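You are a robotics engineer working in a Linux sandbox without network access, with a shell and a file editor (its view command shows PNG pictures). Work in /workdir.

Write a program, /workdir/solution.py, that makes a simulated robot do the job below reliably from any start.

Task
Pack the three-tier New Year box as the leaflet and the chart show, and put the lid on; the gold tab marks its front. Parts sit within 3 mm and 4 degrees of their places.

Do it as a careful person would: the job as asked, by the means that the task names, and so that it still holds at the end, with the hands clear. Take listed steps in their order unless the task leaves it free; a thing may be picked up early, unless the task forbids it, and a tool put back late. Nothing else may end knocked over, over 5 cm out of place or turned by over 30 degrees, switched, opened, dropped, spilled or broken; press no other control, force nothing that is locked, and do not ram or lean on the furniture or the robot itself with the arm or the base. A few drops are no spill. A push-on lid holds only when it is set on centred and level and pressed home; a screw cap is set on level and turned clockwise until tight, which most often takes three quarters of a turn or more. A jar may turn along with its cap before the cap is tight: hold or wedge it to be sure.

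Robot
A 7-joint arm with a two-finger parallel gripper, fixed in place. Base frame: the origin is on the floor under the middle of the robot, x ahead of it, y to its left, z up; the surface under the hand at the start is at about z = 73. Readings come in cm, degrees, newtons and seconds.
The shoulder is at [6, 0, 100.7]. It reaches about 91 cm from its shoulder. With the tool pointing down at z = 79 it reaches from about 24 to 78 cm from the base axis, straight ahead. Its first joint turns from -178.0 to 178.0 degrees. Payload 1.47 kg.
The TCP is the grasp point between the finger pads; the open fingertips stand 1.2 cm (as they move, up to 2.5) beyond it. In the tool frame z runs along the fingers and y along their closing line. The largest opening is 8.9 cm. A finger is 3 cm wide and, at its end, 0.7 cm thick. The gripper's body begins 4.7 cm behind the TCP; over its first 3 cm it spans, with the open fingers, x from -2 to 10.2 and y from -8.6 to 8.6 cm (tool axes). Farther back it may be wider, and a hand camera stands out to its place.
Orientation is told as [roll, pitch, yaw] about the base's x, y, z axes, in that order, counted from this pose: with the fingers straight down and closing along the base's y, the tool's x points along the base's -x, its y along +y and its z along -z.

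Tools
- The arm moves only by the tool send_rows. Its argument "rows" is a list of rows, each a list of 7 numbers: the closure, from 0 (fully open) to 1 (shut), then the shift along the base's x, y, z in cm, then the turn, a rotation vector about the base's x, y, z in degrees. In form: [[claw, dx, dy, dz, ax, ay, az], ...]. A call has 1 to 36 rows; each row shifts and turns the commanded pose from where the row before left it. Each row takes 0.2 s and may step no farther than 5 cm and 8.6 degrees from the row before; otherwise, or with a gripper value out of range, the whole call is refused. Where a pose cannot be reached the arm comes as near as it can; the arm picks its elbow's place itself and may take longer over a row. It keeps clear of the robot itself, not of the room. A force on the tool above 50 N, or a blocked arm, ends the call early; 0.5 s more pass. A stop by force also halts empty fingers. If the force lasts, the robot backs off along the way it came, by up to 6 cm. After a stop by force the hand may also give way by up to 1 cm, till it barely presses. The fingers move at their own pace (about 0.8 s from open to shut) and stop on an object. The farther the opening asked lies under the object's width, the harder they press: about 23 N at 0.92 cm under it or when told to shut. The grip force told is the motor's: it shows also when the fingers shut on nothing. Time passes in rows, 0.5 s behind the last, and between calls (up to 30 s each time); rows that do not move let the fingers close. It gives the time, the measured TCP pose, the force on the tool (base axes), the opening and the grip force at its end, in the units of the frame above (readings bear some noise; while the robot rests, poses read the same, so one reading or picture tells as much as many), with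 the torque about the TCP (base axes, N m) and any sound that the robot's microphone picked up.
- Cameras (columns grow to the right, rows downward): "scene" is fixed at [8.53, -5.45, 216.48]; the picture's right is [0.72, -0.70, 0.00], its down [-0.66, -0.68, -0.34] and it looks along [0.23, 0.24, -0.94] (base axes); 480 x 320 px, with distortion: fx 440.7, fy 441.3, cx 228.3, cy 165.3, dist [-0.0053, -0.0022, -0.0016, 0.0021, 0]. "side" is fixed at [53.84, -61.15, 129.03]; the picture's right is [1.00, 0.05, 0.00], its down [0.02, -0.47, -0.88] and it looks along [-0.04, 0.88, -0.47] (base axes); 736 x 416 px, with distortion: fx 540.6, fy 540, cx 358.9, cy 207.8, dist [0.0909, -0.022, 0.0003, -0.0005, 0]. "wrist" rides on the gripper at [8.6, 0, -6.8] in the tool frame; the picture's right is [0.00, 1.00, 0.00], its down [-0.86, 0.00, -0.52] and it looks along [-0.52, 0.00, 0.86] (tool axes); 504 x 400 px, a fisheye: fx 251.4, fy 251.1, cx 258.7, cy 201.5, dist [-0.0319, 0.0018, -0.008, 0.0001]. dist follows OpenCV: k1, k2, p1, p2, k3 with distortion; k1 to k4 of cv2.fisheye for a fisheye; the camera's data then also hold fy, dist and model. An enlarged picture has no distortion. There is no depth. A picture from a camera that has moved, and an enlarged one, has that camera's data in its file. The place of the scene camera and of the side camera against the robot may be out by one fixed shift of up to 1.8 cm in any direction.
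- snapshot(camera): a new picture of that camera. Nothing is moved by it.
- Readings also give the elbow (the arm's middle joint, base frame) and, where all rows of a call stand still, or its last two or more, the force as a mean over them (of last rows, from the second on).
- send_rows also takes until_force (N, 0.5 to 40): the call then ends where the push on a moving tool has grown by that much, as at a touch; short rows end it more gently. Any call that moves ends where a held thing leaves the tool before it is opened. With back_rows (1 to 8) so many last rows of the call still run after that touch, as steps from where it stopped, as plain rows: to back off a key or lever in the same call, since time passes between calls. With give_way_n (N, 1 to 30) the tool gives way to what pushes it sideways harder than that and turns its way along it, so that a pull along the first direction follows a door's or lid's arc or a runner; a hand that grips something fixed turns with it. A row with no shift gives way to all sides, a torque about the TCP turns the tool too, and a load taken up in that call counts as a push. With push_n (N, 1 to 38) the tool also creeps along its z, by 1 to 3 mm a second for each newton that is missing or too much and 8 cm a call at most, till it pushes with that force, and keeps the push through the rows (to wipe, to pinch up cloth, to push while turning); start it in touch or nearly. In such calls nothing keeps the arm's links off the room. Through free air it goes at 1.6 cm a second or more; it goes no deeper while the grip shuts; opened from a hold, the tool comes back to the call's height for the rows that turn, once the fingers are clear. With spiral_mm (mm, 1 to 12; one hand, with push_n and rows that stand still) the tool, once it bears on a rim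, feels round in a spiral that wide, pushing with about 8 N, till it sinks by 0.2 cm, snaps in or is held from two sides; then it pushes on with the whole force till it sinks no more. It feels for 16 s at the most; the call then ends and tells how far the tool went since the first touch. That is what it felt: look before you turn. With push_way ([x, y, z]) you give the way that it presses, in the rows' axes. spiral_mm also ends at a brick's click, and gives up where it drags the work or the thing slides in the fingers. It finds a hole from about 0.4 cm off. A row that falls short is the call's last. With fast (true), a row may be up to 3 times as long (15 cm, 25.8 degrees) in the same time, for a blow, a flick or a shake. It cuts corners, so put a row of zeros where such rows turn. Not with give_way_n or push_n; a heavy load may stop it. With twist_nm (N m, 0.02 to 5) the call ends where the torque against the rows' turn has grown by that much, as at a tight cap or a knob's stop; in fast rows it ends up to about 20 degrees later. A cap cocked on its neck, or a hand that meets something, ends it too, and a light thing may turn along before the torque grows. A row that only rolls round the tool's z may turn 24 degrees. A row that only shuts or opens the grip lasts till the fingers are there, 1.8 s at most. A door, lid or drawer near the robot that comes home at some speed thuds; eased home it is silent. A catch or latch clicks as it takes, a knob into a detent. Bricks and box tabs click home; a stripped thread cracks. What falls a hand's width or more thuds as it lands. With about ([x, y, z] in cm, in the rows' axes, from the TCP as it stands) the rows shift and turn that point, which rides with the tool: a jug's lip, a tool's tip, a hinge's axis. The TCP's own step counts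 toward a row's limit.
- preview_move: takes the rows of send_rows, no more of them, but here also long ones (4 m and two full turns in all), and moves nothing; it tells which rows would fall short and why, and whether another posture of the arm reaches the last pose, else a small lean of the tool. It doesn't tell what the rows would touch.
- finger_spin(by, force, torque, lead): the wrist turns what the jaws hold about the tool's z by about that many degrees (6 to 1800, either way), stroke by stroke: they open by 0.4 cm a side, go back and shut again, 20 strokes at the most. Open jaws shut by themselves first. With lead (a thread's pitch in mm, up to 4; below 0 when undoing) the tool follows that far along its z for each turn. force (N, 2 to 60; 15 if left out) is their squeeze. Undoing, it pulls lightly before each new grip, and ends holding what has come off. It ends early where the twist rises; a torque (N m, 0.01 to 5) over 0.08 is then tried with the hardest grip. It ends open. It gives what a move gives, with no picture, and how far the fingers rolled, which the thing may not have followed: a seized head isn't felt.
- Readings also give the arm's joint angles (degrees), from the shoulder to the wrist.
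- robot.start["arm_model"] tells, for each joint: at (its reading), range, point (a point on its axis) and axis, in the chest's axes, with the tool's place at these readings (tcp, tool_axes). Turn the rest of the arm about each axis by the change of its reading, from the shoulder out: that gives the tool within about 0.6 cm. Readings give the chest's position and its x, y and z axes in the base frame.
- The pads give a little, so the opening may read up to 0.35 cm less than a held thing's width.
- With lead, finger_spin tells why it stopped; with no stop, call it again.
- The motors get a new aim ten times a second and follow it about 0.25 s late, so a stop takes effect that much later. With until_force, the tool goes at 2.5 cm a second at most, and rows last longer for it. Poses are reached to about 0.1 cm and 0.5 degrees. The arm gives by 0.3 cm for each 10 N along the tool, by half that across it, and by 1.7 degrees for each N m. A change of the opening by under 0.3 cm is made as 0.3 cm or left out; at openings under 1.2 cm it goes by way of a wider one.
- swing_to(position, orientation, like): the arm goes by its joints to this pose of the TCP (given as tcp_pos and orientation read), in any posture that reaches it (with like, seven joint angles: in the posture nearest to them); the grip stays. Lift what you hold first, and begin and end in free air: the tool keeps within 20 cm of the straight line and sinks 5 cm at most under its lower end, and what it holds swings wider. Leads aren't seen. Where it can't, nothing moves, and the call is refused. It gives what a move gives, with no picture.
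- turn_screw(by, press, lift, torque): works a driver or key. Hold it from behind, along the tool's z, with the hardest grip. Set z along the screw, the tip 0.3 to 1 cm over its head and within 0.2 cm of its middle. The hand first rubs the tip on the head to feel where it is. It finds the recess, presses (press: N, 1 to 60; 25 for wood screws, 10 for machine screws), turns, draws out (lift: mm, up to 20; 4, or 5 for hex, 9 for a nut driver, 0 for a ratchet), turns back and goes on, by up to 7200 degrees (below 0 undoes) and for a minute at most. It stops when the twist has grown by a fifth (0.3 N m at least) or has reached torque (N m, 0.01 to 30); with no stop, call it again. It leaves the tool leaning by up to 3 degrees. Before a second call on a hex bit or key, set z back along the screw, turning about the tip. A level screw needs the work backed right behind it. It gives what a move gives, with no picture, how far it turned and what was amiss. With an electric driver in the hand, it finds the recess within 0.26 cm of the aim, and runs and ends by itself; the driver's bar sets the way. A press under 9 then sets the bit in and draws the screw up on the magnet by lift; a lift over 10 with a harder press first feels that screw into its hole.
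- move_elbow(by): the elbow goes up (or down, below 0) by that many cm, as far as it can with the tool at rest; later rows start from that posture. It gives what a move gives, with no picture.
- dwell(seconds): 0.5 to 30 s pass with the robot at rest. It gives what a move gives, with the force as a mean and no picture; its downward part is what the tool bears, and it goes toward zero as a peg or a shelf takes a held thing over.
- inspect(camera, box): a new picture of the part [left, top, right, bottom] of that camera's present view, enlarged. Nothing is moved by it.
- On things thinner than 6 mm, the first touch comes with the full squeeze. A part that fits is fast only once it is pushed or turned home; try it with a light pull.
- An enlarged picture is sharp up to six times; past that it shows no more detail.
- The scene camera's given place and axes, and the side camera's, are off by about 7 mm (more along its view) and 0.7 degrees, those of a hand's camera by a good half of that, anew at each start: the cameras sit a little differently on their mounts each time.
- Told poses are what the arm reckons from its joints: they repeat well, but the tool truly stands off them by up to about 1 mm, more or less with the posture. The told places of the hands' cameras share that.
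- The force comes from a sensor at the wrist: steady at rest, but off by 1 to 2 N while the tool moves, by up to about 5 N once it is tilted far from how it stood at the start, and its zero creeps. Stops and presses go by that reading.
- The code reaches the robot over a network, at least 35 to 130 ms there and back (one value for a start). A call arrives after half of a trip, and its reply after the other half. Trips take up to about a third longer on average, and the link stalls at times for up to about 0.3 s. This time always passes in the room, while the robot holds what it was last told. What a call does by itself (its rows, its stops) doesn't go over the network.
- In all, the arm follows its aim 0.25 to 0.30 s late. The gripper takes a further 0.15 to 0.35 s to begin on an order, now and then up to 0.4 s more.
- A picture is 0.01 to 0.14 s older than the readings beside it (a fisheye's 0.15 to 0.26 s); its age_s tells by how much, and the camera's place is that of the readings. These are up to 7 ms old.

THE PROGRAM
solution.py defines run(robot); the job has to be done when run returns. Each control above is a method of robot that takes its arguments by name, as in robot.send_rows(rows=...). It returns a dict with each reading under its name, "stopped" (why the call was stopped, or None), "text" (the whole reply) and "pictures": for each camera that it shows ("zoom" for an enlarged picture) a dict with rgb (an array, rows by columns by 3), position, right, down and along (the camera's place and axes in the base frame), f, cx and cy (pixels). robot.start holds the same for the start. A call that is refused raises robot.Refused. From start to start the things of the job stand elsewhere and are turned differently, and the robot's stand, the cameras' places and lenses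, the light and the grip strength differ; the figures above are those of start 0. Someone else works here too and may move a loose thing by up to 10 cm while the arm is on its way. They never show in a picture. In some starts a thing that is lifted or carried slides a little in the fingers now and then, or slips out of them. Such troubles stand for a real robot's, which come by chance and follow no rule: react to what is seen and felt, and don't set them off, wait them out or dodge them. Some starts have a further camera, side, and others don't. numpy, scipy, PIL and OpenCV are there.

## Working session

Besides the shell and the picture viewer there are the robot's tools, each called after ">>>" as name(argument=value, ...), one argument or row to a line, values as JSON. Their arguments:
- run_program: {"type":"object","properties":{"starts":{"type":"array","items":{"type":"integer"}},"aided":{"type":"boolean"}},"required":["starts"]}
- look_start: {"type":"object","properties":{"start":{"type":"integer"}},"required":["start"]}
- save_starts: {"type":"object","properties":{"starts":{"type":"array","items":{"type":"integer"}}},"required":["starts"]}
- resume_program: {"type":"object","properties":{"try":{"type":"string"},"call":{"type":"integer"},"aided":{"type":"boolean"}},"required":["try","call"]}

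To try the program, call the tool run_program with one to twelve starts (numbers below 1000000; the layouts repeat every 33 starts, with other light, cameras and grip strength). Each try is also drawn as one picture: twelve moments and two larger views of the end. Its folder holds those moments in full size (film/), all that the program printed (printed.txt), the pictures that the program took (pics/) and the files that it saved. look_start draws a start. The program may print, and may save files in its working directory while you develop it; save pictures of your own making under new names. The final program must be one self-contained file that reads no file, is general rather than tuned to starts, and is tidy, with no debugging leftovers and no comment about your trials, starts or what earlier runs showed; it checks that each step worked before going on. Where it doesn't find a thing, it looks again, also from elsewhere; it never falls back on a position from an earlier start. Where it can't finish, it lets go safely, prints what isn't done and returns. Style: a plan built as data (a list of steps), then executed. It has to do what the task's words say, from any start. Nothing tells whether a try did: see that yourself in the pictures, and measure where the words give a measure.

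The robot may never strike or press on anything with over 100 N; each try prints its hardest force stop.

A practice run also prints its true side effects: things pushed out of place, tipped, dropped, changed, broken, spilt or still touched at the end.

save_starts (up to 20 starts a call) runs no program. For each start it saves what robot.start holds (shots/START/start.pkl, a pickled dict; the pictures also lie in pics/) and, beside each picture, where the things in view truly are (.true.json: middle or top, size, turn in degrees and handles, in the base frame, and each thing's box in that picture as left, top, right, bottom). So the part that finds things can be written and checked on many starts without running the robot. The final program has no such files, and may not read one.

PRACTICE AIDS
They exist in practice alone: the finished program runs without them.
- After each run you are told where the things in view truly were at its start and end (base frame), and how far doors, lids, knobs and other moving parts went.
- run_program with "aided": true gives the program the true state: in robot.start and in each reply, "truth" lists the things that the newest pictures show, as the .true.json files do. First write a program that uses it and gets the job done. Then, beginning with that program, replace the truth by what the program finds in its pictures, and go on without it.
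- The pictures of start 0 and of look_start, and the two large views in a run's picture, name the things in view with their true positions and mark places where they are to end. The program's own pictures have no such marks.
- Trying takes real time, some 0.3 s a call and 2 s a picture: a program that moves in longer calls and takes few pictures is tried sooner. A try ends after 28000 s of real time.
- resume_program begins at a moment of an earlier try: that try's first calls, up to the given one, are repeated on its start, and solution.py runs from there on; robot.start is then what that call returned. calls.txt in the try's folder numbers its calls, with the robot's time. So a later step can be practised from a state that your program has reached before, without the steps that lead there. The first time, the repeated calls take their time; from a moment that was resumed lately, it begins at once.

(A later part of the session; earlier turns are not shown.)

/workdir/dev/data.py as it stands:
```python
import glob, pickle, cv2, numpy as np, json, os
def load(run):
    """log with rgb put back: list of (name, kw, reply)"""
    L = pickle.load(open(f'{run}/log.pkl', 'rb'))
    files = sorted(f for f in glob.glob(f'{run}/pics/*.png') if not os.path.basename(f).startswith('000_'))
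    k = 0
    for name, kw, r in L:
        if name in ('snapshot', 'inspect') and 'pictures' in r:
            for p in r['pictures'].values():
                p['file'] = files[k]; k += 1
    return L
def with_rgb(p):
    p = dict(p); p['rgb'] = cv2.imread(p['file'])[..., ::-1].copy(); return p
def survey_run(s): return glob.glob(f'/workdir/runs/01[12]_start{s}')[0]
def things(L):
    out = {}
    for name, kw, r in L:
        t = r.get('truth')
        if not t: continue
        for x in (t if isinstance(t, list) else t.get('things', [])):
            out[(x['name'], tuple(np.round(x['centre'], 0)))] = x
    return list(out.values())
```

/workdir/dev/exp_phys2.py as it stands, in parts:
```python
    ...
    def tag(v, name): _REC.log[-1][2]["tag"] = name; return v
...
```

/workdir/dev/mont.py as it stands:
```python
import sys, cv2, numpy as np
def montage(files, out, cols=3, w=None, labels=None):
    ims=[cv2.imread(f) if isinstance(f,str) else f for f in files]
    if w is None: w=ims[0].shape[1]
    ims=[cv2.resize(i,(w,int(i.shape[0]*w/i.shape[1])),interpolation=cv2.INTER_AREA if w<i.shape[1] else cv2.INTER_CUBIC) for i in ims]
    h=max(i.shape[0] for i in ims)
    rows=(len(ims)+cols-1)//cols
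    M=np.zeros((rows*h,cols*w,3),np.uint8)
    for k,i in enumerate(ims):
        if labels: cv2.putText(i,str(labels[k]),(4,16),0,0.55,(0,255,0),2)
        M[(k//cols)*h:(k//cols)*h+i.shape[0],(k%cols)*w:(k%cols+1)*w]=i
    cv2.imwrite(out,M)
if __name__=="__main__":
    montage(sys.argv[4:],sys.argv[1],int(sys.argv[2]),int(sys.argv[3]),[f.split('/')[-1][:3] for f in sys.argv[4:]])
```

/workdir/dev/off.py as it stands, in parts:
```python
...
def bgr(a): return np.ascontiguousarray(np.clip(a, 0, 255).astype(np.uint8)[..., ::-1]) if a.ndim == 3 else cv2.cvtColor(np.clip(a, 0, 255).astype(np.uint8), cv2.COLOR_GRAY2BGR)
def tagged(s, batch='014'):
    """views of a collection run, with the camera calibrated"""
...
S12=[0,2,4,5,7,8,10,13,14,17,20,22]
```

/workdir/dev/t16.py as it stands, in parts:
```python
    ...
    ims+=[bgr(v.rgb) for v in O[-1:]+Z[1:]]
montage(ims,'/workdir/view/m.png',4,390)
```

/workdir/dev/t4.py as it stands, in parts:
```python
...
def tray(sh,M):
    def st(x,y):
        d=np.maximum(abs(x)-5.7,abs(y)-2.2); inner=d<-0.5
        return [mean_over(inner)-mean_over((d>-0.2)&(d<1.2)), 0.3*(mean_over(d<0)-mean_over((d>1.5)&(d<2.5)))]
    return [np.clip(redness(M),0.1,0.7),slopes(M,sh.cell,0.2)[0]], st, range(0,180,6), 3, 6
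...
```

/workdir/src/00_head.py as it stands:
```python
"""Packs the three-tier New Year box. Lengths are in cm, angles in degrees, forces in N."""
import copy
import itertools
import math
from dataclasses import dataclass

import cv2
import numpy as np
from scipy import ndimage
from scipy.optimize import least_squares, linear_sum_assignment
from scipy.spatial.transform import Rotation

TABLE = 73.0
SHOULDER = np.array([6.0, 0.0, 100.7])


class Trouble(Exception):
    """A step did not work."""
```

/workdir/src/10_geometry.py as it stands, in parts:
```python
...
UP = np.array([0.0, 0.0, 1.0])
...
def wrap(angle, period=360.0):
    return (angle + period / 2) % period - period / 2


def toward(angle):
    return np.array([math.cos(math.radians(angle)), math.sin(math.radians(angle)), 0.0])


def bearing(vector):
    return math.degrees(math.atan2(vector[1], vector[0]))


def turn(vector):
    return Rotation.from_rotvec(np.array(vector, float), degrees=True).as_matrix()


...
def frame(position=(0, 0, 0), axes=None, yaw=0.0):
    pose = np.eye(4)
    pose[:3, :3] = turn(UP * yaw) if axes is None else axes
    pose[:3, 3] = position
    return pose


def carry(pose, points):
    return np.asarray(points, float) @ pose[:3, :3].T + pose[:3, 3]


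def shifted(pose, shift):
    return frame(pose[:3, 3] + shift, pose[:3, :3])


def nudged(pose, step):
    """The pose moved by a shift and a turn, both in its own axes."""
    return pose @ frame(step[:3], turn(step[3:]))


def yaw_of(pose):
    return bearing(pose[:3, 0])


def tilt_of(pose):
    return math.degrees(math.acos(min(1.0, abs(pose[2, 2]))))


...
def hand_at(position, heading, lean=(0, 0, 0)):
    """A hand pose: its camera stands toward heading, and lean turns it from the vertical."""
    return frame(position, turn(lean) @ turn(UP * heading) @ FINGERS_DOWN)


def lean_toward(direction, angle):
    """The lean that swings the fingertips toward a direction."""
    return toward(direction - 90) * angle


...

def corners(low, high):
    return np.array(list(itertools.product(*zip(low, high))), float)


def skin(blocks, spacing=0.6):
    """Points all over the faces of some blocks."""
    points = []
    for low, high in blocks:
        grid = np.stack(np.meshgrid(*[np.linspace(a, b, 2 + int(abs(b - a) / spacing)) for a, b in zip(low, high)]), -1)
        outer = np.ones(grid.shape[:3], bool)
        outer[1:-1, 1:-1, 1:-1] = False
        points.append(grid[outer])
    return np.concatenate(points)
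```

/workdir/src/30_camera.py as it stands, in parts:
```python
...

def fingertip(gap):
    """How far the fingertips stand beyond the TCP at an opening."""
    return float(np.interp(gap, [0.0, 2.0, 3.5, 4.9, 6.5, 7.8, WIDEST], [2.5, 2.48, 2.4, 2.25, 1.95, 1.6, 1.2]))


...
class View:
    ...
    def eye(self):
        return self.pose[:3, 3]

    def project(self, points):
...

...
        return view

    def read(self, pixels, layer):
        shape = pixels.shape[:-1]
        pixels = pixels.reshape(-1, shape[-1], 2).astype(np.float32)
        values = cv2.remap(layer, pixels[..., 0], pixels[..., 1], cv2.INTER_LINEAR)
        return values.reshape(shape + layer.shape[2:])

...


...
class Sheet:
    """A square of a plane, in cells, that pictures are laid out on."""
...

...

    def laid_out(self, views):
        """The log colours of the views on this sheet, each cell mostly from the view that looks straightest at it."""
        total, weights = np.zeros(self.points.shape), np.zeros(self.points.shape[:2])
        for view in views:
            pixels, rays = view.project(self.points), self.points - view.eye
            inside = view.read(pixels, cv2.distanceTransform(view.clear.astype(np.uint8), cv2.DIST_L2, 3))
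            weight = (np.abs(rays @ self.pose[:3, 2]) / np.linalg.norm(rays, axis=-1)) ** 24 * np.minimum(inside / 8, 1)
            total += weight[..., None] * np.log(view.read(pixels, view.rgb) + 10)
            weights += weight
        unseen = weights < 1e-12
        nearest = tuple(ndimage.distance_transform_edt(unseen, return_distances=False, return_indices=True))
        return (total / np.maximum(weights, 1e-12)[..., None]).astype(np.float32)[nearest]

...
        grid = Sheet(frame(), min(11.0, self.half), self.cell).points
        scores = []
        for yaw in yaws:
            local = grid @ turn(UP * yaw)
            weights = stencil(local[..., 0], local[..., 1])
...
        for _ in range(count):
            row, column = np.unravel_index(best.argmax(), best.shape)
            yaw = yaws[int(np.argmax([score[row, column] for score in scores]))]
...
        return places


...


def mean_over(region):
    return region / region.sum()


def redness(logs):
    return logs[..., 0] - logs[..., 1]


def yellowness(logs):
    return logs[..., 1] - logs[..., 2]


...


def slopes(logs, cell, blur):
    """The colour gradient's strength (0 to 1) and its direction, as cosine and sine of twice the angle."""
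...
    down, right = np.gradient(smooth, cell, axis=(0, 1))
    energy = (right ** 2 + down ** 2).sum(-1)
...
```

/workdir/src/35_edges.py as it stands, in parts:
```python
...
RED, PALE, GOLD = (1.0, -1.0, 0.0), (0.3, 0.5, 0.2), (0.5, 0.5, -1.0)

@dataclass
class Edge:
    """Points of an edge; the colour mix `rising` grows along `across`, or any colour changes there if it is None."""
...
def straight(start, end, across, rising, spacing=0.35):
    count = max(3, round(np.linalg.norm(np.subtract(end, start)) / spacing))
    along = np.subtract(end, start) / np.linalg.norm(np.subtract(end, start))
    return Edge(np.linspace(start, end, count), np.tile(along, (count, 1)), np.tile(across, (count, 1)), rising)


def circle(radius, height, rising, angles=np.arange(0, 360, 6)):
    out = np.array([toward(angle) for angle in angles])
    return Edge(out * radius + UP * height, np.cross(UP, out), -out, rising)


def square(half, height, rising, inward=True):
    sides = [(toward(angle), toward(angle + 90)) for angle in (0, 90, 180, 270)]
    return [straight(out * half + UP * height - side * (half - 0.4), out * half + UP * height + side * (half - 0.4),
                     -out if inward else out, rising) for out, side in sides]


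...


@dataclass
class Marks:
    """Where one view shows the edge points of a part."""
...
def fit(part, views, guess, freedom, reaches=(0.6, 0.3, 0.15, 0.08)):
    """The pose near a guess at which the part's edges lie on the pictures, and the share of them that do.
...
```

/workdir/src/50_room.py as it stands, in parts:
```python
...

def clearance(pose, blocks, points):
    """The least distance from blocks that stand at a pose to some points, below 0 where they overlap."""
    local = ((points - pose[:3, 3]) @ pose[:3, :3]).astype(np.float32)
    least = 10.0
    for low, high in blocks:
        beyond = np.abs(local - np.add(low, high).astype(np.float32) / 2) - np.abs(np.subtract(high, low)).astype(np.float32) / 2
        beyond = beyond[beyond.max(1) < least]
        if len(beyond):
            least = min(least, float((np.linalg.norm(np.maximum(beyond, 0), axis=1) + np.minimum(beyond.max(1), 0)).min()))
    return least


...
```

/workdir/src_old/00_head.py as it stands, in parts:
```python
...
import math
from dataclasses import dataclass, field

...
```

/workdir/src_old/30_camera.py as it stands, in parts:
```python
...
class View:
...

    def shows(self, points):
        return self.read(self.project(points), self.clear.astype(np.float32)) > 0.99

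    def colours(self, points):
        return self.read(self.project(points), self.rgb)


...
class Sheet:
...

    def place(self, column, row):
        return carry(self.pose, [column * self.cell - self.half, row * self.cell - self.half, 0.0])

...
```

```bash
cd /workdir && cp -r src src_old && python3 - <<'EOF'
import re
p='src/30_camera.py'; s=open(p).read()
old=s[s.index("    def best_places("):s.index("def mean_over")]
new='''    def best_places(self, layers, stencil, yaws, allowed, count=1, spacing=4.0):
        """Scores and poses of the allowed places where a stencil matches the layers best."""
        grid = Sheet(frame(), min(11.0, self.half), self.cell).points
        scores = []
        for yaw in yaws:
            local = grid @ turn(UP * yaw)
            weights = stencil(local[..., 0], local[..., 1])
            scores.append(sum(filtered(layer, weight) for layer, weight in zip(layers, weights)))
        best, places = np.where(allowed, np.max(scores, axis=0), -np.inf), []
        for _ in range(count):
            row, column = np.unravel_index(best.argmax(), best.shape)
            yaw = yaws[int(np.argmax([score[row, column] for score in scores]))]
            places.append((float(best[row, column]), frame(self.points[row, column], self.pose[:3, :3] @ turn(UP * yaw))))
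            best[self.distance_from(self.points[row, column]) < spacing] = -np.inf
        return places


def filtered(layer, weights):
    return cv2.filter2D(layer, -1, np.float32(weights))


'''
s=s.replace(old,new)
old=s[s.index("    def place(self"):s.index("    def laid_out(")]
s=s.replace(old,'''    def distance_from(self, position):
        return np.linalg.norm(self.points[..., :2] - position[:2], axis=-1)

''')
old=s[s.index("def slopes("):]
s=s.replace(old,'''def tones(logs):
    return np.stack([logs[..., 1], redness(logs), yellowness(logs)], -1)


def slopes(logs, cell, blur):
    """The colour gradient's strength (0 to 1) and its direction, as cosine and sine of twice the angle."""
    smooth = tones(cv2.GaussianBlur(logs, (0, 0), blur / cell)) * np.float32([1.0, 1.5, 1.5])
    down, right = np.gradient(smooth, cell, axis=(0, 1))
    energy = (right ** 2 + down ** 2).sum(-1)
    parts = energy, (right ** 2 - down ** 2).sum(-1), 2 * (right * down).sum(-1)
    return [np.float32(part / (energy + 0.004 / blur ** 2)) for part in parts]
''')
s=s.replace('''    def read(self, pixels, layer):''','''    def without(self, points):
        """This view less the pixels that a convex body covers."""
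        view = copy.copy(self)
        view.clear = self.clear & ~self.outline(points)
        return view

    def read(self, pixels, layer):''')
s=s.replace('''    def shows(self, points):
        return self.read(self.project(points), self.clear.astype(np.float32)) > 0.99

    def colours(self, points):
        return self.read(self.project(points), self.rgb)
''','''    def logs(self, points):
        """The log colours that this view shows at some points."""
        return np.log(self.read(self.project(points), self.rgb) + 10)
''')
open(p,'w').write(s)
p='src/00_head.py'; s=open(p).read()
s=s.replace("import itertools","import copy\nimport itertools").replace("from dataclasses import dataclass, field","from dataclasses import dataclass")
open(p,'w').write(s)
EOF
cat > src/40_parts.py <<'EOF'
# ---------------------------------------------------------------- the parts

PAD = 1.6


@dataclass
class Grip:
    """A hand pose in a part's axes, with the opening to come in with."""
    hand: np.ndarray
    opening: float
    cost: float = 0.0


def pinch(point, width, deep, pitch=0.0, heading=0.0):
    """The hand pose whose pads, shut to width, reach deep under a point; pitch swings the fingertips toward heading."""
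    rise = PAD * (math.cos(math.radians(pitch)) + abs(math.sin(math.radians(pitch)))) - deep
    pad = frame(np.add(point, UP * rise), turn(UP * heading) @ turn(lean_toward(0, pitch)))
    return pad @ hand_at(UP * (fingertip(width) - PAD), 0)


class Part:
    """A thing of the job. Its origin is the middle of its top rim, edge or face."""
    blocks = ()                      # its body, as opposite corners
    period = 360                     # the turn after which it looks the same
    level = TABLE                    # the height at which the survey looks for it
    seat = 0.0                       # its height over the top tier's rim when packed
    width = parting = 0.0            # the opening that holds it, and the one that lets it go in the box
    grips = ()                       # grips for packing it
    rough_grips = ()                 # grips that only do for bringing it nearer
    freedom = (0.4, 0.4, 0, 0, 0, 3)  # how far a first guess may be out
    play = (0, 0, 0, 0, 0, 0)        # how it may shift and turn in the fingers
    looks = 1                        # the views needed to measure it
    aside = 0.0                      # how far off it is held so as not to hide the box
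    slant = frame()                  # its pose when let go, from its place in the box

    def __init__(self, name, pose):
        self.name, self.pose = name, pose

    @property
    def position(self):
        return self.pose[:3, 3]

    def hull(self, margin=0.0, pose=None):
        points = np.concatenate([corners(*block) for block in self.blocks])
        return carry(self.pose if pose is None else pose, corners(points.min(0) - margin, points.max(0) + margin))

    def surface(self):
        return carry(self.pose, skin(self.blocks))

    def distance_to(self, points):
        """How far points lie from its footprint."""
        half = np.abs(self.hull(pose=frame())).max(0)[:2]
        return np.linalg.norm(np.maximum(np.abs(carry(np.linalg.inv(self.pose), points)[..., :2]) - half, 0), axis=-1)

    def matched(self, views, plane, reach, yaws):
        """The score and pose of its stencil's best match on a plane, within reach of the plane's middle."""
        sheet = Sheet(plane, reach + 11, 0.12)
        layers = self.layers(sheet.laid_out(views), sheet.cell)
        return sheet.best_places(layers, self.stencil, yaws, sheet.distance_from(plane[:3, 3]) <= reach)[0]

    def measure(self, views, reach=3.0):
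        """Its pose within reach of where it was, and how well the views bear that out (0 to 1)."""
        return fit(self, views, self.matched(views, self.pose, reach, range(-12, 13, 3))[1], self.freedom)


class Tier(Part):
    blocks = [((-7.8, 7.3, -5.8), (7.8, 7.8, 0)), ((-7.8, -7.8, -5.8), (7.8, -7.3, 0)),
              ((7.3, -7.8, -5.8), (7.8, 7.8, 0)), ((-7.8, -7.8, -5.8), (-7.3, 7.8, 0))]
    period, level, seat, width, parting, aside = 90, TABLE + 5.8, 5.2, 0.5, 1.6, 3.3
    grips = [Grip(pinch((0, y, 0), 0.5, 1.6), 2.4) for y in (7.55, -7.55)]
    freedom, play = (0.4, 0.4, 0.3, 1, 1, 3), (0.2, 0.2, 0.4, 2, 1.5, 1)

    @staticmethod
    def layers(logs, cell):
        return [np.clip((redness(logs) - 0.35) / 0.4, 0, 1)]

    @staticmethod
    def stencil(x, y):
        out = np.maximum(abs(x), abs(y))
        return [mean_over((out > 5.5) & (out < 7.2)) - mean_over((out > 7.5) & (out < 8.7))]

    def edges(self, eye):
        return square(7.31, 0, RED)


class BottomTier(Tier):
    """The footed tier; y points from the gold tab to the back."""
    blocks = Tier.blocks + [((-8.8, -9.6, -7.0), (8.8, 8.8, -5.9))]
    level = TABLE + 7.0

    def face_front(self, views):
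        """Turns its axes to the gold tab. Tells by how much that side outshines the others."""
        x, y = np.meshgrid(np.linspace(-6, 6, 61), np.linspace(-8.9, -8.35, 5))
        sides, shine = [nudged(self.pose, [0, 0, 0, 0, 0, yaw]) for yaw in (0, 90, 180, 270)], []
        for side in sides:
            view = min(views, key=lambda view: carry(np.linalg.inv(side), view.eye)[1])
            gold = yellowness(view.logs(carry(side, np.stack([x, y, 0 * x - 6.1], -1))))
            shine.append(np.median(gold[abs(x) < 2.6]) - np.median(gold[abs(x) > 3.6]))
        self.pose = sides[int(np.argmax(shine))]
        return max(shine) - sorted(shine)[-2]


class Lid(Part):
    blocks = [((-7.8, -7.8, -1.15), (7.8, 7.8, 0)), ((-1.1, -1.1, 0), (1.1, 1.1, 2.05))]
    period, level, seat, width, parting, aside = 90, TABLE + 1.15, 0.55, 2.25, 4.0, 3.3
    grips = [Grip(pinch((0, 0, 2.05), 2.25, 1.55, pitch), 4.5, abs(pitch) / 15) for pitch in (0, 12, 20, 28, 36, -12, -20)]
    freedom, play = (0.4, 0.4, 0.3, 1, 1, 3), (0.3, 0.2, 0.4, 1.5, 2, 2)

    @staticmethod
    def layers(logs, cell):
        return [np.minimum(yellowness(logs), 1.0) + 0.3 * logs[..., 1]]

    @staticmethod
    def stencil(x, y):
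        out, radius = np.maximum(abs(x), abs(y)), np.hypot(x, y)
        return [0.6 * mean_over((radius > 1.5) & (radius < 2.8)) - 0.5 * mean_over((radius > 3.4) & (radius < 5))
                + 0.4 * mean_over((out > 8.1) & (out < 9)) - 0.5 * mean_over((out > 6) & (out < 7.5))]

    def edges(self, eye):
        outline = [edge for edge in square(7.8, 0, None, inward=False)]
        for edge in outline:
            if edge.across[0] @ eye > 7.8:
                edge.points[:, 2] = -0.55
        return outline + [circle(3.0, 0.03, GOLD)]


class Divider(Part):
    """A long divider; x runs along it."""
    half = 7.2
    blocks = [((-half, -0.2, -3.6), (half, 0.2, 0))]
    period, seat, width, parting = 180, -1.4, 0.4, 1.4
    grips = [Grip(pinch((0, 0, 0), 0.4, 1.5), 1.5)]
    freedom, play = (0.2, 0.3, 0, 0, 0, 2), (0.25, 0.05, 0.4, 0, 0.7, 0.3)
    looks = 0

    def edges(self, eye):
        edges = [straight((0.4 - self.half, y, 0), (self.half - 0.4, y, 0), (0, -5 * y, 0), PALE, 0.6) for y in (0.2, -0.2)]
        for end in (1, -1):
            heights = (0, -3.6) if end * eye[0] > self.half + 0.8 and self.position[2] > TABLE + 5 else (0,)
            edges += [straight((end * self.half, -0.08, z), (end * self.half, 0.08, z), (-end, 0, 0), PALE, 0.02) for z in heights]
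        return edges


class CrossDivider(Divider):
    """A long divider with its notch down. It is held off its middle, where the fingers clear the one it crosses."""
    grips = [Grip(pinch((-2.2, 0, 0), 0.4, 1.5), 1.5)]


class ShortDivider(Divider):
    """The short divider; its notch is underneath, at x = 3.2."""
    half = 4.0
    blocks = [((-half, -0.2, -3.6), (half, 0.2, 0))]
    period = 360
    grips = [Grip(pinch((-2.0, 0, 0), 0.4, 1.5), 1.5), Grip(pinch((0.9, 0, 0), 0.4, 1.5, heading=180), 1.5)]


class Rack(Part):
    """The rack with its dividers; y points from the short one to the hindmost."""
    blocks = [((-7.3, -9.0, -4.4), (7.3, 9.0, -2.4))]
    level = TABLE + 4.4
    slots = [("first lower divider", Divider, 7.5), ("second lower divider", Divider, 4.5), ("third lower divider", Divider, 1.5),
             ("first crossing divider", CrossDivider, -1.5), ("second crossing divider", CrossDivider, -4.5),
             ("short divider", ShortDivider, -7.5)]

    @staticmethod
    def layers(logs, cell):
        return [logs[..., 1]]

    @staticmethod
    def stencil(x, y):
        span, off = (abs(x) < np.where(y < -6, 3.8, 7)) & (abs(y) < 9), abs(y % 3 - 1.5)
        return [mean_over(span & (off < 0.25)) - mean_over(span & (off > 0.6))]

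    def measure(self, views, reach=1.2):
        yaws = [turned + yaw for turned in (0, 180) for yaw in (-3, -1.5, 0, 1.5, 3)]
        return fit(self, views, self.matched(views, self.pose, reach, yaws)[1], self.freedom, (0.4, 0.2, 0.1))

    def dividers(self):
        return [kind(name, nudged(self.pose, [0, y, 0, 0, 0, 0])) for name, kind, y in self.slots]

    def edges(self, eye):
        edges = []
        for divider, (_, _, y) in zip(self.dividers(), self.slots):
            edges += [Edge(edge.points + (0, y, 0), edge.along, edge.across, edge.rising) for edge in divider.edges(eye)]
        return edges


class Cup(Part):
    blocks = [((-2.2, -1.2, -2.65), (2.2, 1.2, 1.0)), ((-1.2, -2.2, -2.65), (1.2, 2.2, 1.0))]
    period, level, seat, width, parting, looks = 15, TABLE + 3.1, -2.35, 4.55, 5.0, 2
    grips = [Grip(pinch((0, 0, 0), 4.55, 1.6), opening, cost) for opening, cost in ((7.0, 0.0), (5.8, 1.0))]
    rough_grips = [Grip(pinch((0, 0, 0), 4.55, 1.6, pitch), 7.0, abs(pitch) / 15) for pitch in (0, 12, 24, 34, 42, 50, -12, -24)]
    freedom = (0.5, 0.5, 0.6, 15, 15, 0)
    # Tones of the food and of the rim against the wood round them, and the weight of each tone.
    foods = {"taro": (-0.19, 0.02, -0.02, -0.80, -0.34, -0.75), "carrot": (-0.55, 0.59, 0.37, -0.40, -0.58, 0.17),
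             "lotus root": (0.18, -0.11, -0.19, -0.90, 0.15, -0.07), "kelp roll": (-1.06, -0.16, 0.06, -0.06, -0.01, 0.59),
             "black bean": (-1.44, 0.00, -0.22, 0.22, -0.12, -0.25), "chestnut": (-0.04, 0.07, 1.06, -0.80, 0.16, -0.79),
             "green bean": (-0.20, -0.51, 0.58, -0.09, 0.18, -0.38), "salmon roe": (-1.07, 0.84, 0.27, -0.17, -0.87, -0.31),
             "fish cake": (-0.43, 0.44, -0.52, -0.36, -0.17, -0.36), "egg roll": (-0.63, 0.36, 0.48, -0.41, 0.42, 0.52)}
    weights = np.float32([0.5, 1.0, 1.0, 0.25, 0.7, 0.6])

    @classmethod
    def layers(cls, logs, cell):
        radius = Sheet(frame(), 5.0, cell).distance_from(UP)
        around = mean_over((radius > 3.2) & (radius < 5))
        seen = np.dstack([filtered(tones(logs), mean_over(ring) - around) for ring in (radius < 1.4, abs(radius - 2.08) < 0.23)])
        blurred = np.float32(list(cls.foods.values())) * np.float32([0.8] * 3 + [0.45] * 3)
        return slopes(logs, cell, 0.2) + [np.min([np.linalg.norm((seen - food) * cls.weights, axis=-1) for food in blurred], axis=0)]

    @staticmethod
    def stencil(x, y):
        radius, angle = np.hypot(x, y), 2 * np.arctan2(y, x)
        ring = mean_over((radius > 1.6) & (radius < 2.7))
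        return [0.2 * mean_over(radius < 1.5) - 0.4 * mean_over((radius > 3.2) & (radius < 5)),
                ring * np.cos(angle), ring * np.sin(angle), -0.7 * (radius == 0)]

    @staticmethod
    def rim_stencil(x, y):
        radius, angle = np.hypot(x, y), 2 * np.arctan2(y, x)
        ring = mean_over(np.exp(-((radius - 2.3) / 0.06) ** 2) + 0.7 * np.exp(-((radius - 2.1) / 0.06) ** 2))
        return [ring * np.cos(angle), ring * np.sin(angle)]

    def edges(self, eye):
        return [circle(2.3, 0, None), circle(2.1, 0, None)]

    def matched(self, views, plane, reach, yaws=(0,)):
        sheet = Sheet(plane, reach + 2.5, 0.06)
        layers = np.mean([slopes(sheet.laid_out([view]), sheet.cell, 0.05)[1:] for view in views], axis=0)
        return sheet.best_places(layers, self.rim_stencil, yaws, sheet.distance_from(plane[:3, 3]) <= reach)[0]

    def measure(self, views, reach=2.2):
        """A cup stands on the table, on the board or aslant on the board's edge."""
        leans = [(2.65, (0, 0, 0)), (3.65, (0, 0, 0))]
        leans += [(3.25, toward(360 * k / count) * tilt) for tilt, count in ((14, 8), (24, 12)) for k in range(count)]
        planes = [frame((*self.position[:2], TABLE + height), turn(lean)) for height, lean in leans]
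        score, guess = max((self.matched(views, plane, reach) for plane in planes), key=lambda match: match[0])
        pose, support = fit(self, views, guess, self.freedom, (0.09, 0.07, 0.05))
        return pose, min(score, support + 0.2)

    def unlikeness(self, view):
        """How far its colours lie from those of each food; a printed dot is like none."""
        def ring(inner, outer, height):
            points = [[toward(angle) * radius + UP * height for angle in range(0, 360, 6)] for radius in np.linspace(inner, outer, 7)]
            return view.logs(carry(self.pose, points)).reshape(-1, 3)

        food, rim, wood = ring(0.5, 1.4, 0.8), ring(2.13, 2.27, 0), tones(ring(3.6, 4.4, -2))
        wood = np.median(wood[wood[:, 0] >= np.median(wood[:, 0])], axis=0)
        seen = np.r_[np.median(tones(food), axis=0) - wood, np.median(tones(rim), axis=0) - wood]
        plain = food.std(0).mean() < 0.09
        return {name: 9.0 if plain else float(np.linalg.norm((seen - food) * self.weights)) for name, food in self.foods.items()}


class Tray(Part):
    """The prawn tray. There is no room for fingers beside it in the box, so it is held by one end and
    stood on the other."""
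    blocks = [((-5.7, -2.2, -2.0), (5.7, 2.2, 0)), ((-5.2, -1.6, 0), (5.2, 1.6, 1.7))]
    period, level, seat, width, parting, looks = 180, TABLE + 3.2, -3.0, 4.35, 4.9, 2
    grips = [Grip(pinch((-4.3, 0, 0), 4.35, 1.55, 20), 6.5)]
    rough_grips = [Grip(pinch((0, 0, 0), 4.35, 1.1, pitch), 7.0, abs(pitch) / 15) for pitch in (0, 15, 30, 45, -15)]
    freedom, play = (0.5, 0.5, 0.6, 10, 6, 4), (0.3, 0.1, 0.4, 0, 4, 0.5)
    slant = frame((5.7, 0, -2.0), turn((0, 20, 0))) @ frame((-5.7, 0, 2.0))
    # Middle and radius of the segments of one prawn, from head to tail; the other lies the other way round.
    segments = np.array([(-4.4 + 8.8 * k, 0.69 + 0.53 * math.sin(math.pi * k), 0.84 - 0.44 * k, 0.79 - 0.41 * k)
                         for k in np.linspace(0, 1, 8)])

    @staticmethod
    def layers(logs, cell):
        return [np.clip(redness(logs), 0.1, 0.7), slopes(logs, cell, 0.2)[0]]

    @classmethod
    def stencil(cls, x, y):
        out = np.maximum(abs(x) - 5.7, abs(y) - 2.2)
        prawns = np.any([np.hypot((side * x - a) / 0.85, (side * y - b) / radius) < 1
                         for a, b, _, radius in cls.segments for side in (1, -1)], axis=0)
        return [mean_over(prawns) - mean_over(~prawns & (out < 0.8)), 0.5 * (mean_over(out < -0.5) - mean_over((out > 1.5) & (out < 4)))]

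    def edges(self, eye):
        balls = [(*segment, angle - 1.8 * segment[0]) for segment in self.segments for angle in (90, -90)]
        balls += [(-4.49, 0.66, 0.84, 0.74, angle) for angle in range(120, 241, 20)]
        balls += [(4.95, 0.54, 0.4, 0.25, angle) for angle in (-30, 0, 30)]
        balls = np.r_[balls, np.multiply(balls, (-1, -1, 1, 1, 1)) + (0, 0, 0, 0, 180)]
        sides = [straight((-5.2, y, -0.1), (5.2, y, -0.1), (0, -y / 2.25, 0), None, 0.7) for y in (2.25, -2.25) if eye[1] / y < 1]
        return [silhouette(eye, balls[:, :3], balls[:, 3], balls[:, 4], RED)] + sides

    def measure(self, views, reach=3.0):
        guesses = [self.matched(views, frame((*self.position[:2], TABLE + height + 0.6), yaw=yaw_of(self.pose)), reach, range(-15, 16, 3))
                   for height in (2.0, 2.5, 3.0)]
        guess = shifted(max(guesses, key=lambda match: match[0])[1], -0.6 * UP)
        guess, _ = fit(self, views, guess, (0.5, 0.5, 0.5, 0, 6, 4), (0.4, 0.25))
        return fit(self, views, guess, self.freedom, (0.25, 0.15, 0.1))
EOF
python3 - <<'EOF'
p='/workdir/src/35_edges.py'; s=open(p).read()
s=s.replace('''@dataclass
class Marks:''','''def silhouette(eye, middles, radii, bearings, rising):
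    """For each ball, the point of its outline that lies toward a bearing."""
    rays = (eye - middles) / np.linalg.norm(eye - middles, axis=1, keepdims=True)
    along = np.cross(rays, [toward(angle) for angle in bearings])
    along /= np.linalg.norm(along, axis=1, keepdims=True)
    out = np.cross(along, rays)
    return Edge(middles + out * radii[:, None], along, -out, rising)


@dataclass
class Marks:''')
open(p,'w').write(s)
p='/workdir/src/50_room.py'; s=open(p).read()
skin=s[s.index("def skin("):s.index("def clearance(")]
s=s.replace(skin,''); open(p,'w').write(s)
p='/workdir/src/10_geometry.py'; s=open(p).read()
c=open('/workdir/src/30_camera.py').read()
cor=c[c.index("def corners("):c.index("def fingertip(")]
open('/workdir/src/30_camera.py','w').write(c.replace(cor,''))
s=s.rstrip()+"\n\n\n"+cor+skin.rstrip()+"\n"
open(p,'w').write(s)
EOF
cd dev && cat > t18.py <<'EOF'
from off import *
import time
np.set_printoptions(precision=2,suppress=True,linewidth=200)
for s in S12:
    V,L,bot=tagged(s); T=things(L[:28]); C=[v for v in V if v.tag=='calib'][1 if s==10 else 0:]
    b=BottomTier('b',bot.pose@frame(yaw=90*(s%4))); m=b.face_front(C); line=f'{s:2d} tab {m:.2f} {wrap(yaw_of(b.pose)-yaw_of(bot.pose)):.0f}'
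    tg=lambda k,n:[v for v in V if isinstance(v.tag,tuple) and v.tag[:2]==(k,n)]
    o=tg('over','rack')[0]; r=Rack('r',o.tag[3]@frame(yaw=180*(s%2))); p,sup=r.measure([o]); D=[t for t in T if 'divider' in t['name']]; c=np.mean([t['centre'] for t in D],0)
    line+=f' | rack {carry(np.linalg.inv(p),c)[:2]} {wrap(yaw_of(p)-D[0]["yaw"]):.1f} {sup:.2f}'
    r.pose=p; p,sup=r.measure(tg('near','rack')[:1]); line+=f' near {carry(np.linalg.inv(p),c)[:2]} {sup:.2f}'
    o=tg('over','lid')[0]; t=[x for x in T if 'lid' in x['name']][0]; p,sup=Lid('l',o.tag[3]).measure([o]); line+=f' | lid {p[:3,3]-[*t["centre"][:2],74.15]} {tilt_of(p):.1f} {sup:.2f}'
    o=max(tg('over','tray'),key=lambda v:v.tag[2]); tr=Tray('t',o.tag[3]); tr.pose,sup=tr.measure([o]); line+=f' | tray {sup:.2f}'
    N=tg('near','tray')
    if N: t0=time.time(); p,sup=tr.measure(N); line+=f' z {p[2,3]:.2f} {np.degrees(p[2,:2])} {sup:.2f} {time.time()-t0:.1f}s'
    print(line)
EOF
time python3 t18.py
```

```text
 0 tab 0.88 0 | rack [-0.13 -0.01] 0.2 0.94 near [-0.1  -0.05] 0.79 | lid [ 0.1   0.05 -0.27] 0.5 0.92 | tray 0.94 z 75.62 [-2.45 -4.47] 0.47 0.6s
 2 tab 0.64 -0 | rack [-0.03  0.01] -0.1 0.89 near [-0.07 -0.09] 0.75 | lid [ 0.02  0.03 -0.02] 0.5 1.00 | tray 0.82 z 76.06 [0.3  0.48] 0.95 0.6s
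 4 tab 0.74 0 | rack [-0.26  0.03] -0.4 0.85 near [-0.37 -0.09] 0.54 | lid [ 0.05 -0.19  0.06] 0.6 0.97 | tray 0.72 z 75.28 [ 0.3  -0.63] 0.85 0.6s
 5 tab 0.71 -0 | rack [-0.02  0.05] 0.1 0.85 near [-0.06 -0.01] 0.77 | lid [-0.07  0.07 -0.26] 0.7 0.97 | tray 1.00
 7 tab 0.83 -0 | rack [0.03 0.02] -0.3 0.94 near [0.04 0.  ] 0.92 | lid [ 0.02  0.13 -0.04] 0.5 0.96 | tray 0.75 z 75.55 [-0.17  1.15] 0.52 0.6s
 8 tab 0.68 0 | rack [-0.12  0.02] -0.1 0.94 near [ 0.07 -0.07] 0.86 | lid [-0.05 -0.01 -0.12] 0.1 0.99 | tray 0.93 z 75.09 [-1.41 -0.7 ] 0.85 0.5s
10 tab 0.01 -90 | rack [0.   0.08] -0.3 0.96 near [-0.06  0.02] 0.81 | lid [-0.06 -0.04 -0.06] 0.5 0.97 | tray 0.84 z 76.13 [-0.82  0.22] 0.94 0.5s
13 tab 0.75 -0 | rack [-0.06  0.07] -0.3 0.94 near [-0.11 -0.02] 0.89 | lid [-0.1  -0.01  0.02] 1.9 0.85 | tray 1.00 z 75.96 [ 0.12 -1.23] 0.85 0.5s
14 tab 0.84 0 | rack [-0.03 -0.07] 0.2 0.84 near [0.01 0.03] 0.84 | lid [ 0.07  0.04 -0.13] 0.2 0.99 | tray 0.84 z 76.14 [-0.97  0.23] 0.95 0.5s
17 tab 0.70 -0 | rack [-0.05  0.05] -0.4 0.94 near [-0.07  0.  ] 0.90 | lid [ 0.03 -0.01 -0.02] 0.8 0.93 | tray 0.96 z 75.87 [ -4.2  -11.85] 0.93 0.5s
20 tab 0.68 0 | rack [-0.17  0.07] -0.3 0.94 near [-0.18 -0.04] 0.83 | lid [-0.02 -0.1  -0.17] 0.5 1.00 | tray 0.97 z 75.71 [ 1.49 -7.51] 0.77 0.5s
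22 tab 0.70 -0 | rack [-0.05 -0.01] 0.2 0.94 near [-0.07 -0.02] 0.80 | lid [-0.04 -0.06 -0.03] 0.5 0.99 | tray 0.83 z 75.06 [-0.85 -0.59] 0.86 0.5s
real	0m39.458s
user	0m35.513s
sys	0m2.383s
```

```bash
cd /workdir/dev && cat > t19.py <<'EOF'
from off import *
import time
np.set_printoptions(precision=2,suppress=True,linewidth=200)
ims=[]
for s in (0,7,20,4,8):
    V,L,bot=tagged(s)
    tg=lambda k,n:[v for v in V if isinstance(v.tag,tuple) and v.tag[:2]==(k,n)]
    o=max(tg('over','tray'),key=lambda v:v.tag[2]); tr=Tray('t',o.tag[3]); tr.pose,sup=tr.measure([o]); N=tg('near','tray')
    g=max([tr.matched(N,frame((*tr.position[:2],TABLE+h+0.6),yaw=yaw_of(tr.pose)),3,range(-15,16,3)) for h in (2,2.5,3)],key=lambda m:m[0])[1]
    R=[]; t0=time.time()
    for roll,pitch in ((0,0),(14,0),(-14,0),(0,6),(0,-6)):
        p=nudged(g,[0,0,0,roll,pitch,0])@frame((0,0,-0.6))
        p,_=fit(tr,N,p,(0.5,0.5,0.5,4,6,4),(0.5,0.3)); p,sup=fit(tr,N,p,tr.freedom,(0.25,0.15,0.1)); R.append((sup,p))
        print(s,roll,pitch,p[:3,3],np.degrees(p[2,:2]),'%.2f'%sup)
    print(time.time()-t0)
    p=max(R,key=lambda r:r[0])[1]
    for v in N:
        im=bgr(v.rgb)
        for e in tr.edges(carry(np.linalg.inv(p),v.eye)):
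            for u in v.project(carry(p,e.points)): cv2.circle(im,tuple(np.round(u).astype(int)),2,(255,0,0),-1)
        ims.append(im[:,110:400])
montage(ims[:6],'/workdir/view/m.png',6,260)
EOF
python3 t19.py
```

```text
0 0 0 [65.39 -3.54 76.14] [ 3.93 -9.64] 0.66
0 14 0 [65.27 -2.93 75.66] [-2.44 -0.48] 0.45
0 -14 0 [65.39 -3.54 76.14] [ 3.92 -9.64] 0.66
0 0 6 [65.39 -3.54 76.14] [ 3.93 -9.64] 0.66
0 0 -6 [65.39 -3.54 76.14] [ 3.93 -9.64] 0.66
0.33200955390930176
7 0 0 [ 34.37 -30.06  75.77] [ -0.04 -21.28] 0.84
7 14 0 [ 34.12 -30.23  75.18] [ 1.97 10.4 ] 0.46
7 -14 0 [ 34.37 -30.06  75.77] [ -0.06 -21.28] 0.84
7 0 6 [ 34.37 -30.06  75.77] [ -0.05 -21.28] 0.84
7 0 -6 [ 34.37 -30.06  75.77] [ -0.04 -21.28] 0.84
0.2656412124633789
20 0 0 [ 31.13 -50.39  75.71] [ 1.46 -7.56] 0.77
20 14 0 [ 31.13 -50.39  75.71] [ 1.45 -7.48] 0.78
20 -14 0 [ 31.13 -50.39  75.71] [ 1.46 -7.56] 0.77
20 0 6 [ 31.13 -50.39  75.71] [ 1.46 -7.56] 0.77
20 0 -6 [ 31.13 -50.39  75.71] [ 1.46 -7.56] 0.77
0.2750880718231201
4 0 0 [ 49.01 -49.    75.28] [ 0.3  -0.63] 0.85
4 14 0 [ 49.01 -49.    75.28] [ 0.3  -0.63] 0.85
4 -14 0 [ 48.91 -49.18  74.91] [-3.98 -9.1 ] 0.60
4 0 6 [ 49.01 -49.    75.28] [ 0.3  -0.63] 0.85
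4 0 -6 [ 49.01 -49.    75.28] [ 0.3  -0.63] 0.85
0.29389405250549316
8 0 0 [41.74  7.42 75.09] [-1.41 -0.7 ] 0.85
8 14 0 [41.74  7.42 75.09] [-1.41 -0.7 ] 0.85
8 -14 0 [41.74  7.42 75.09] [-1.41 -0.71] 0.85
8 0 6 [41.74  7.42 75.09] [-1.41 -0.7 ] 0.85
8 0 -6 [41.74  7.42 75.09] [-1.41 -0.7 ] 0.85
0.2885138988494873
```

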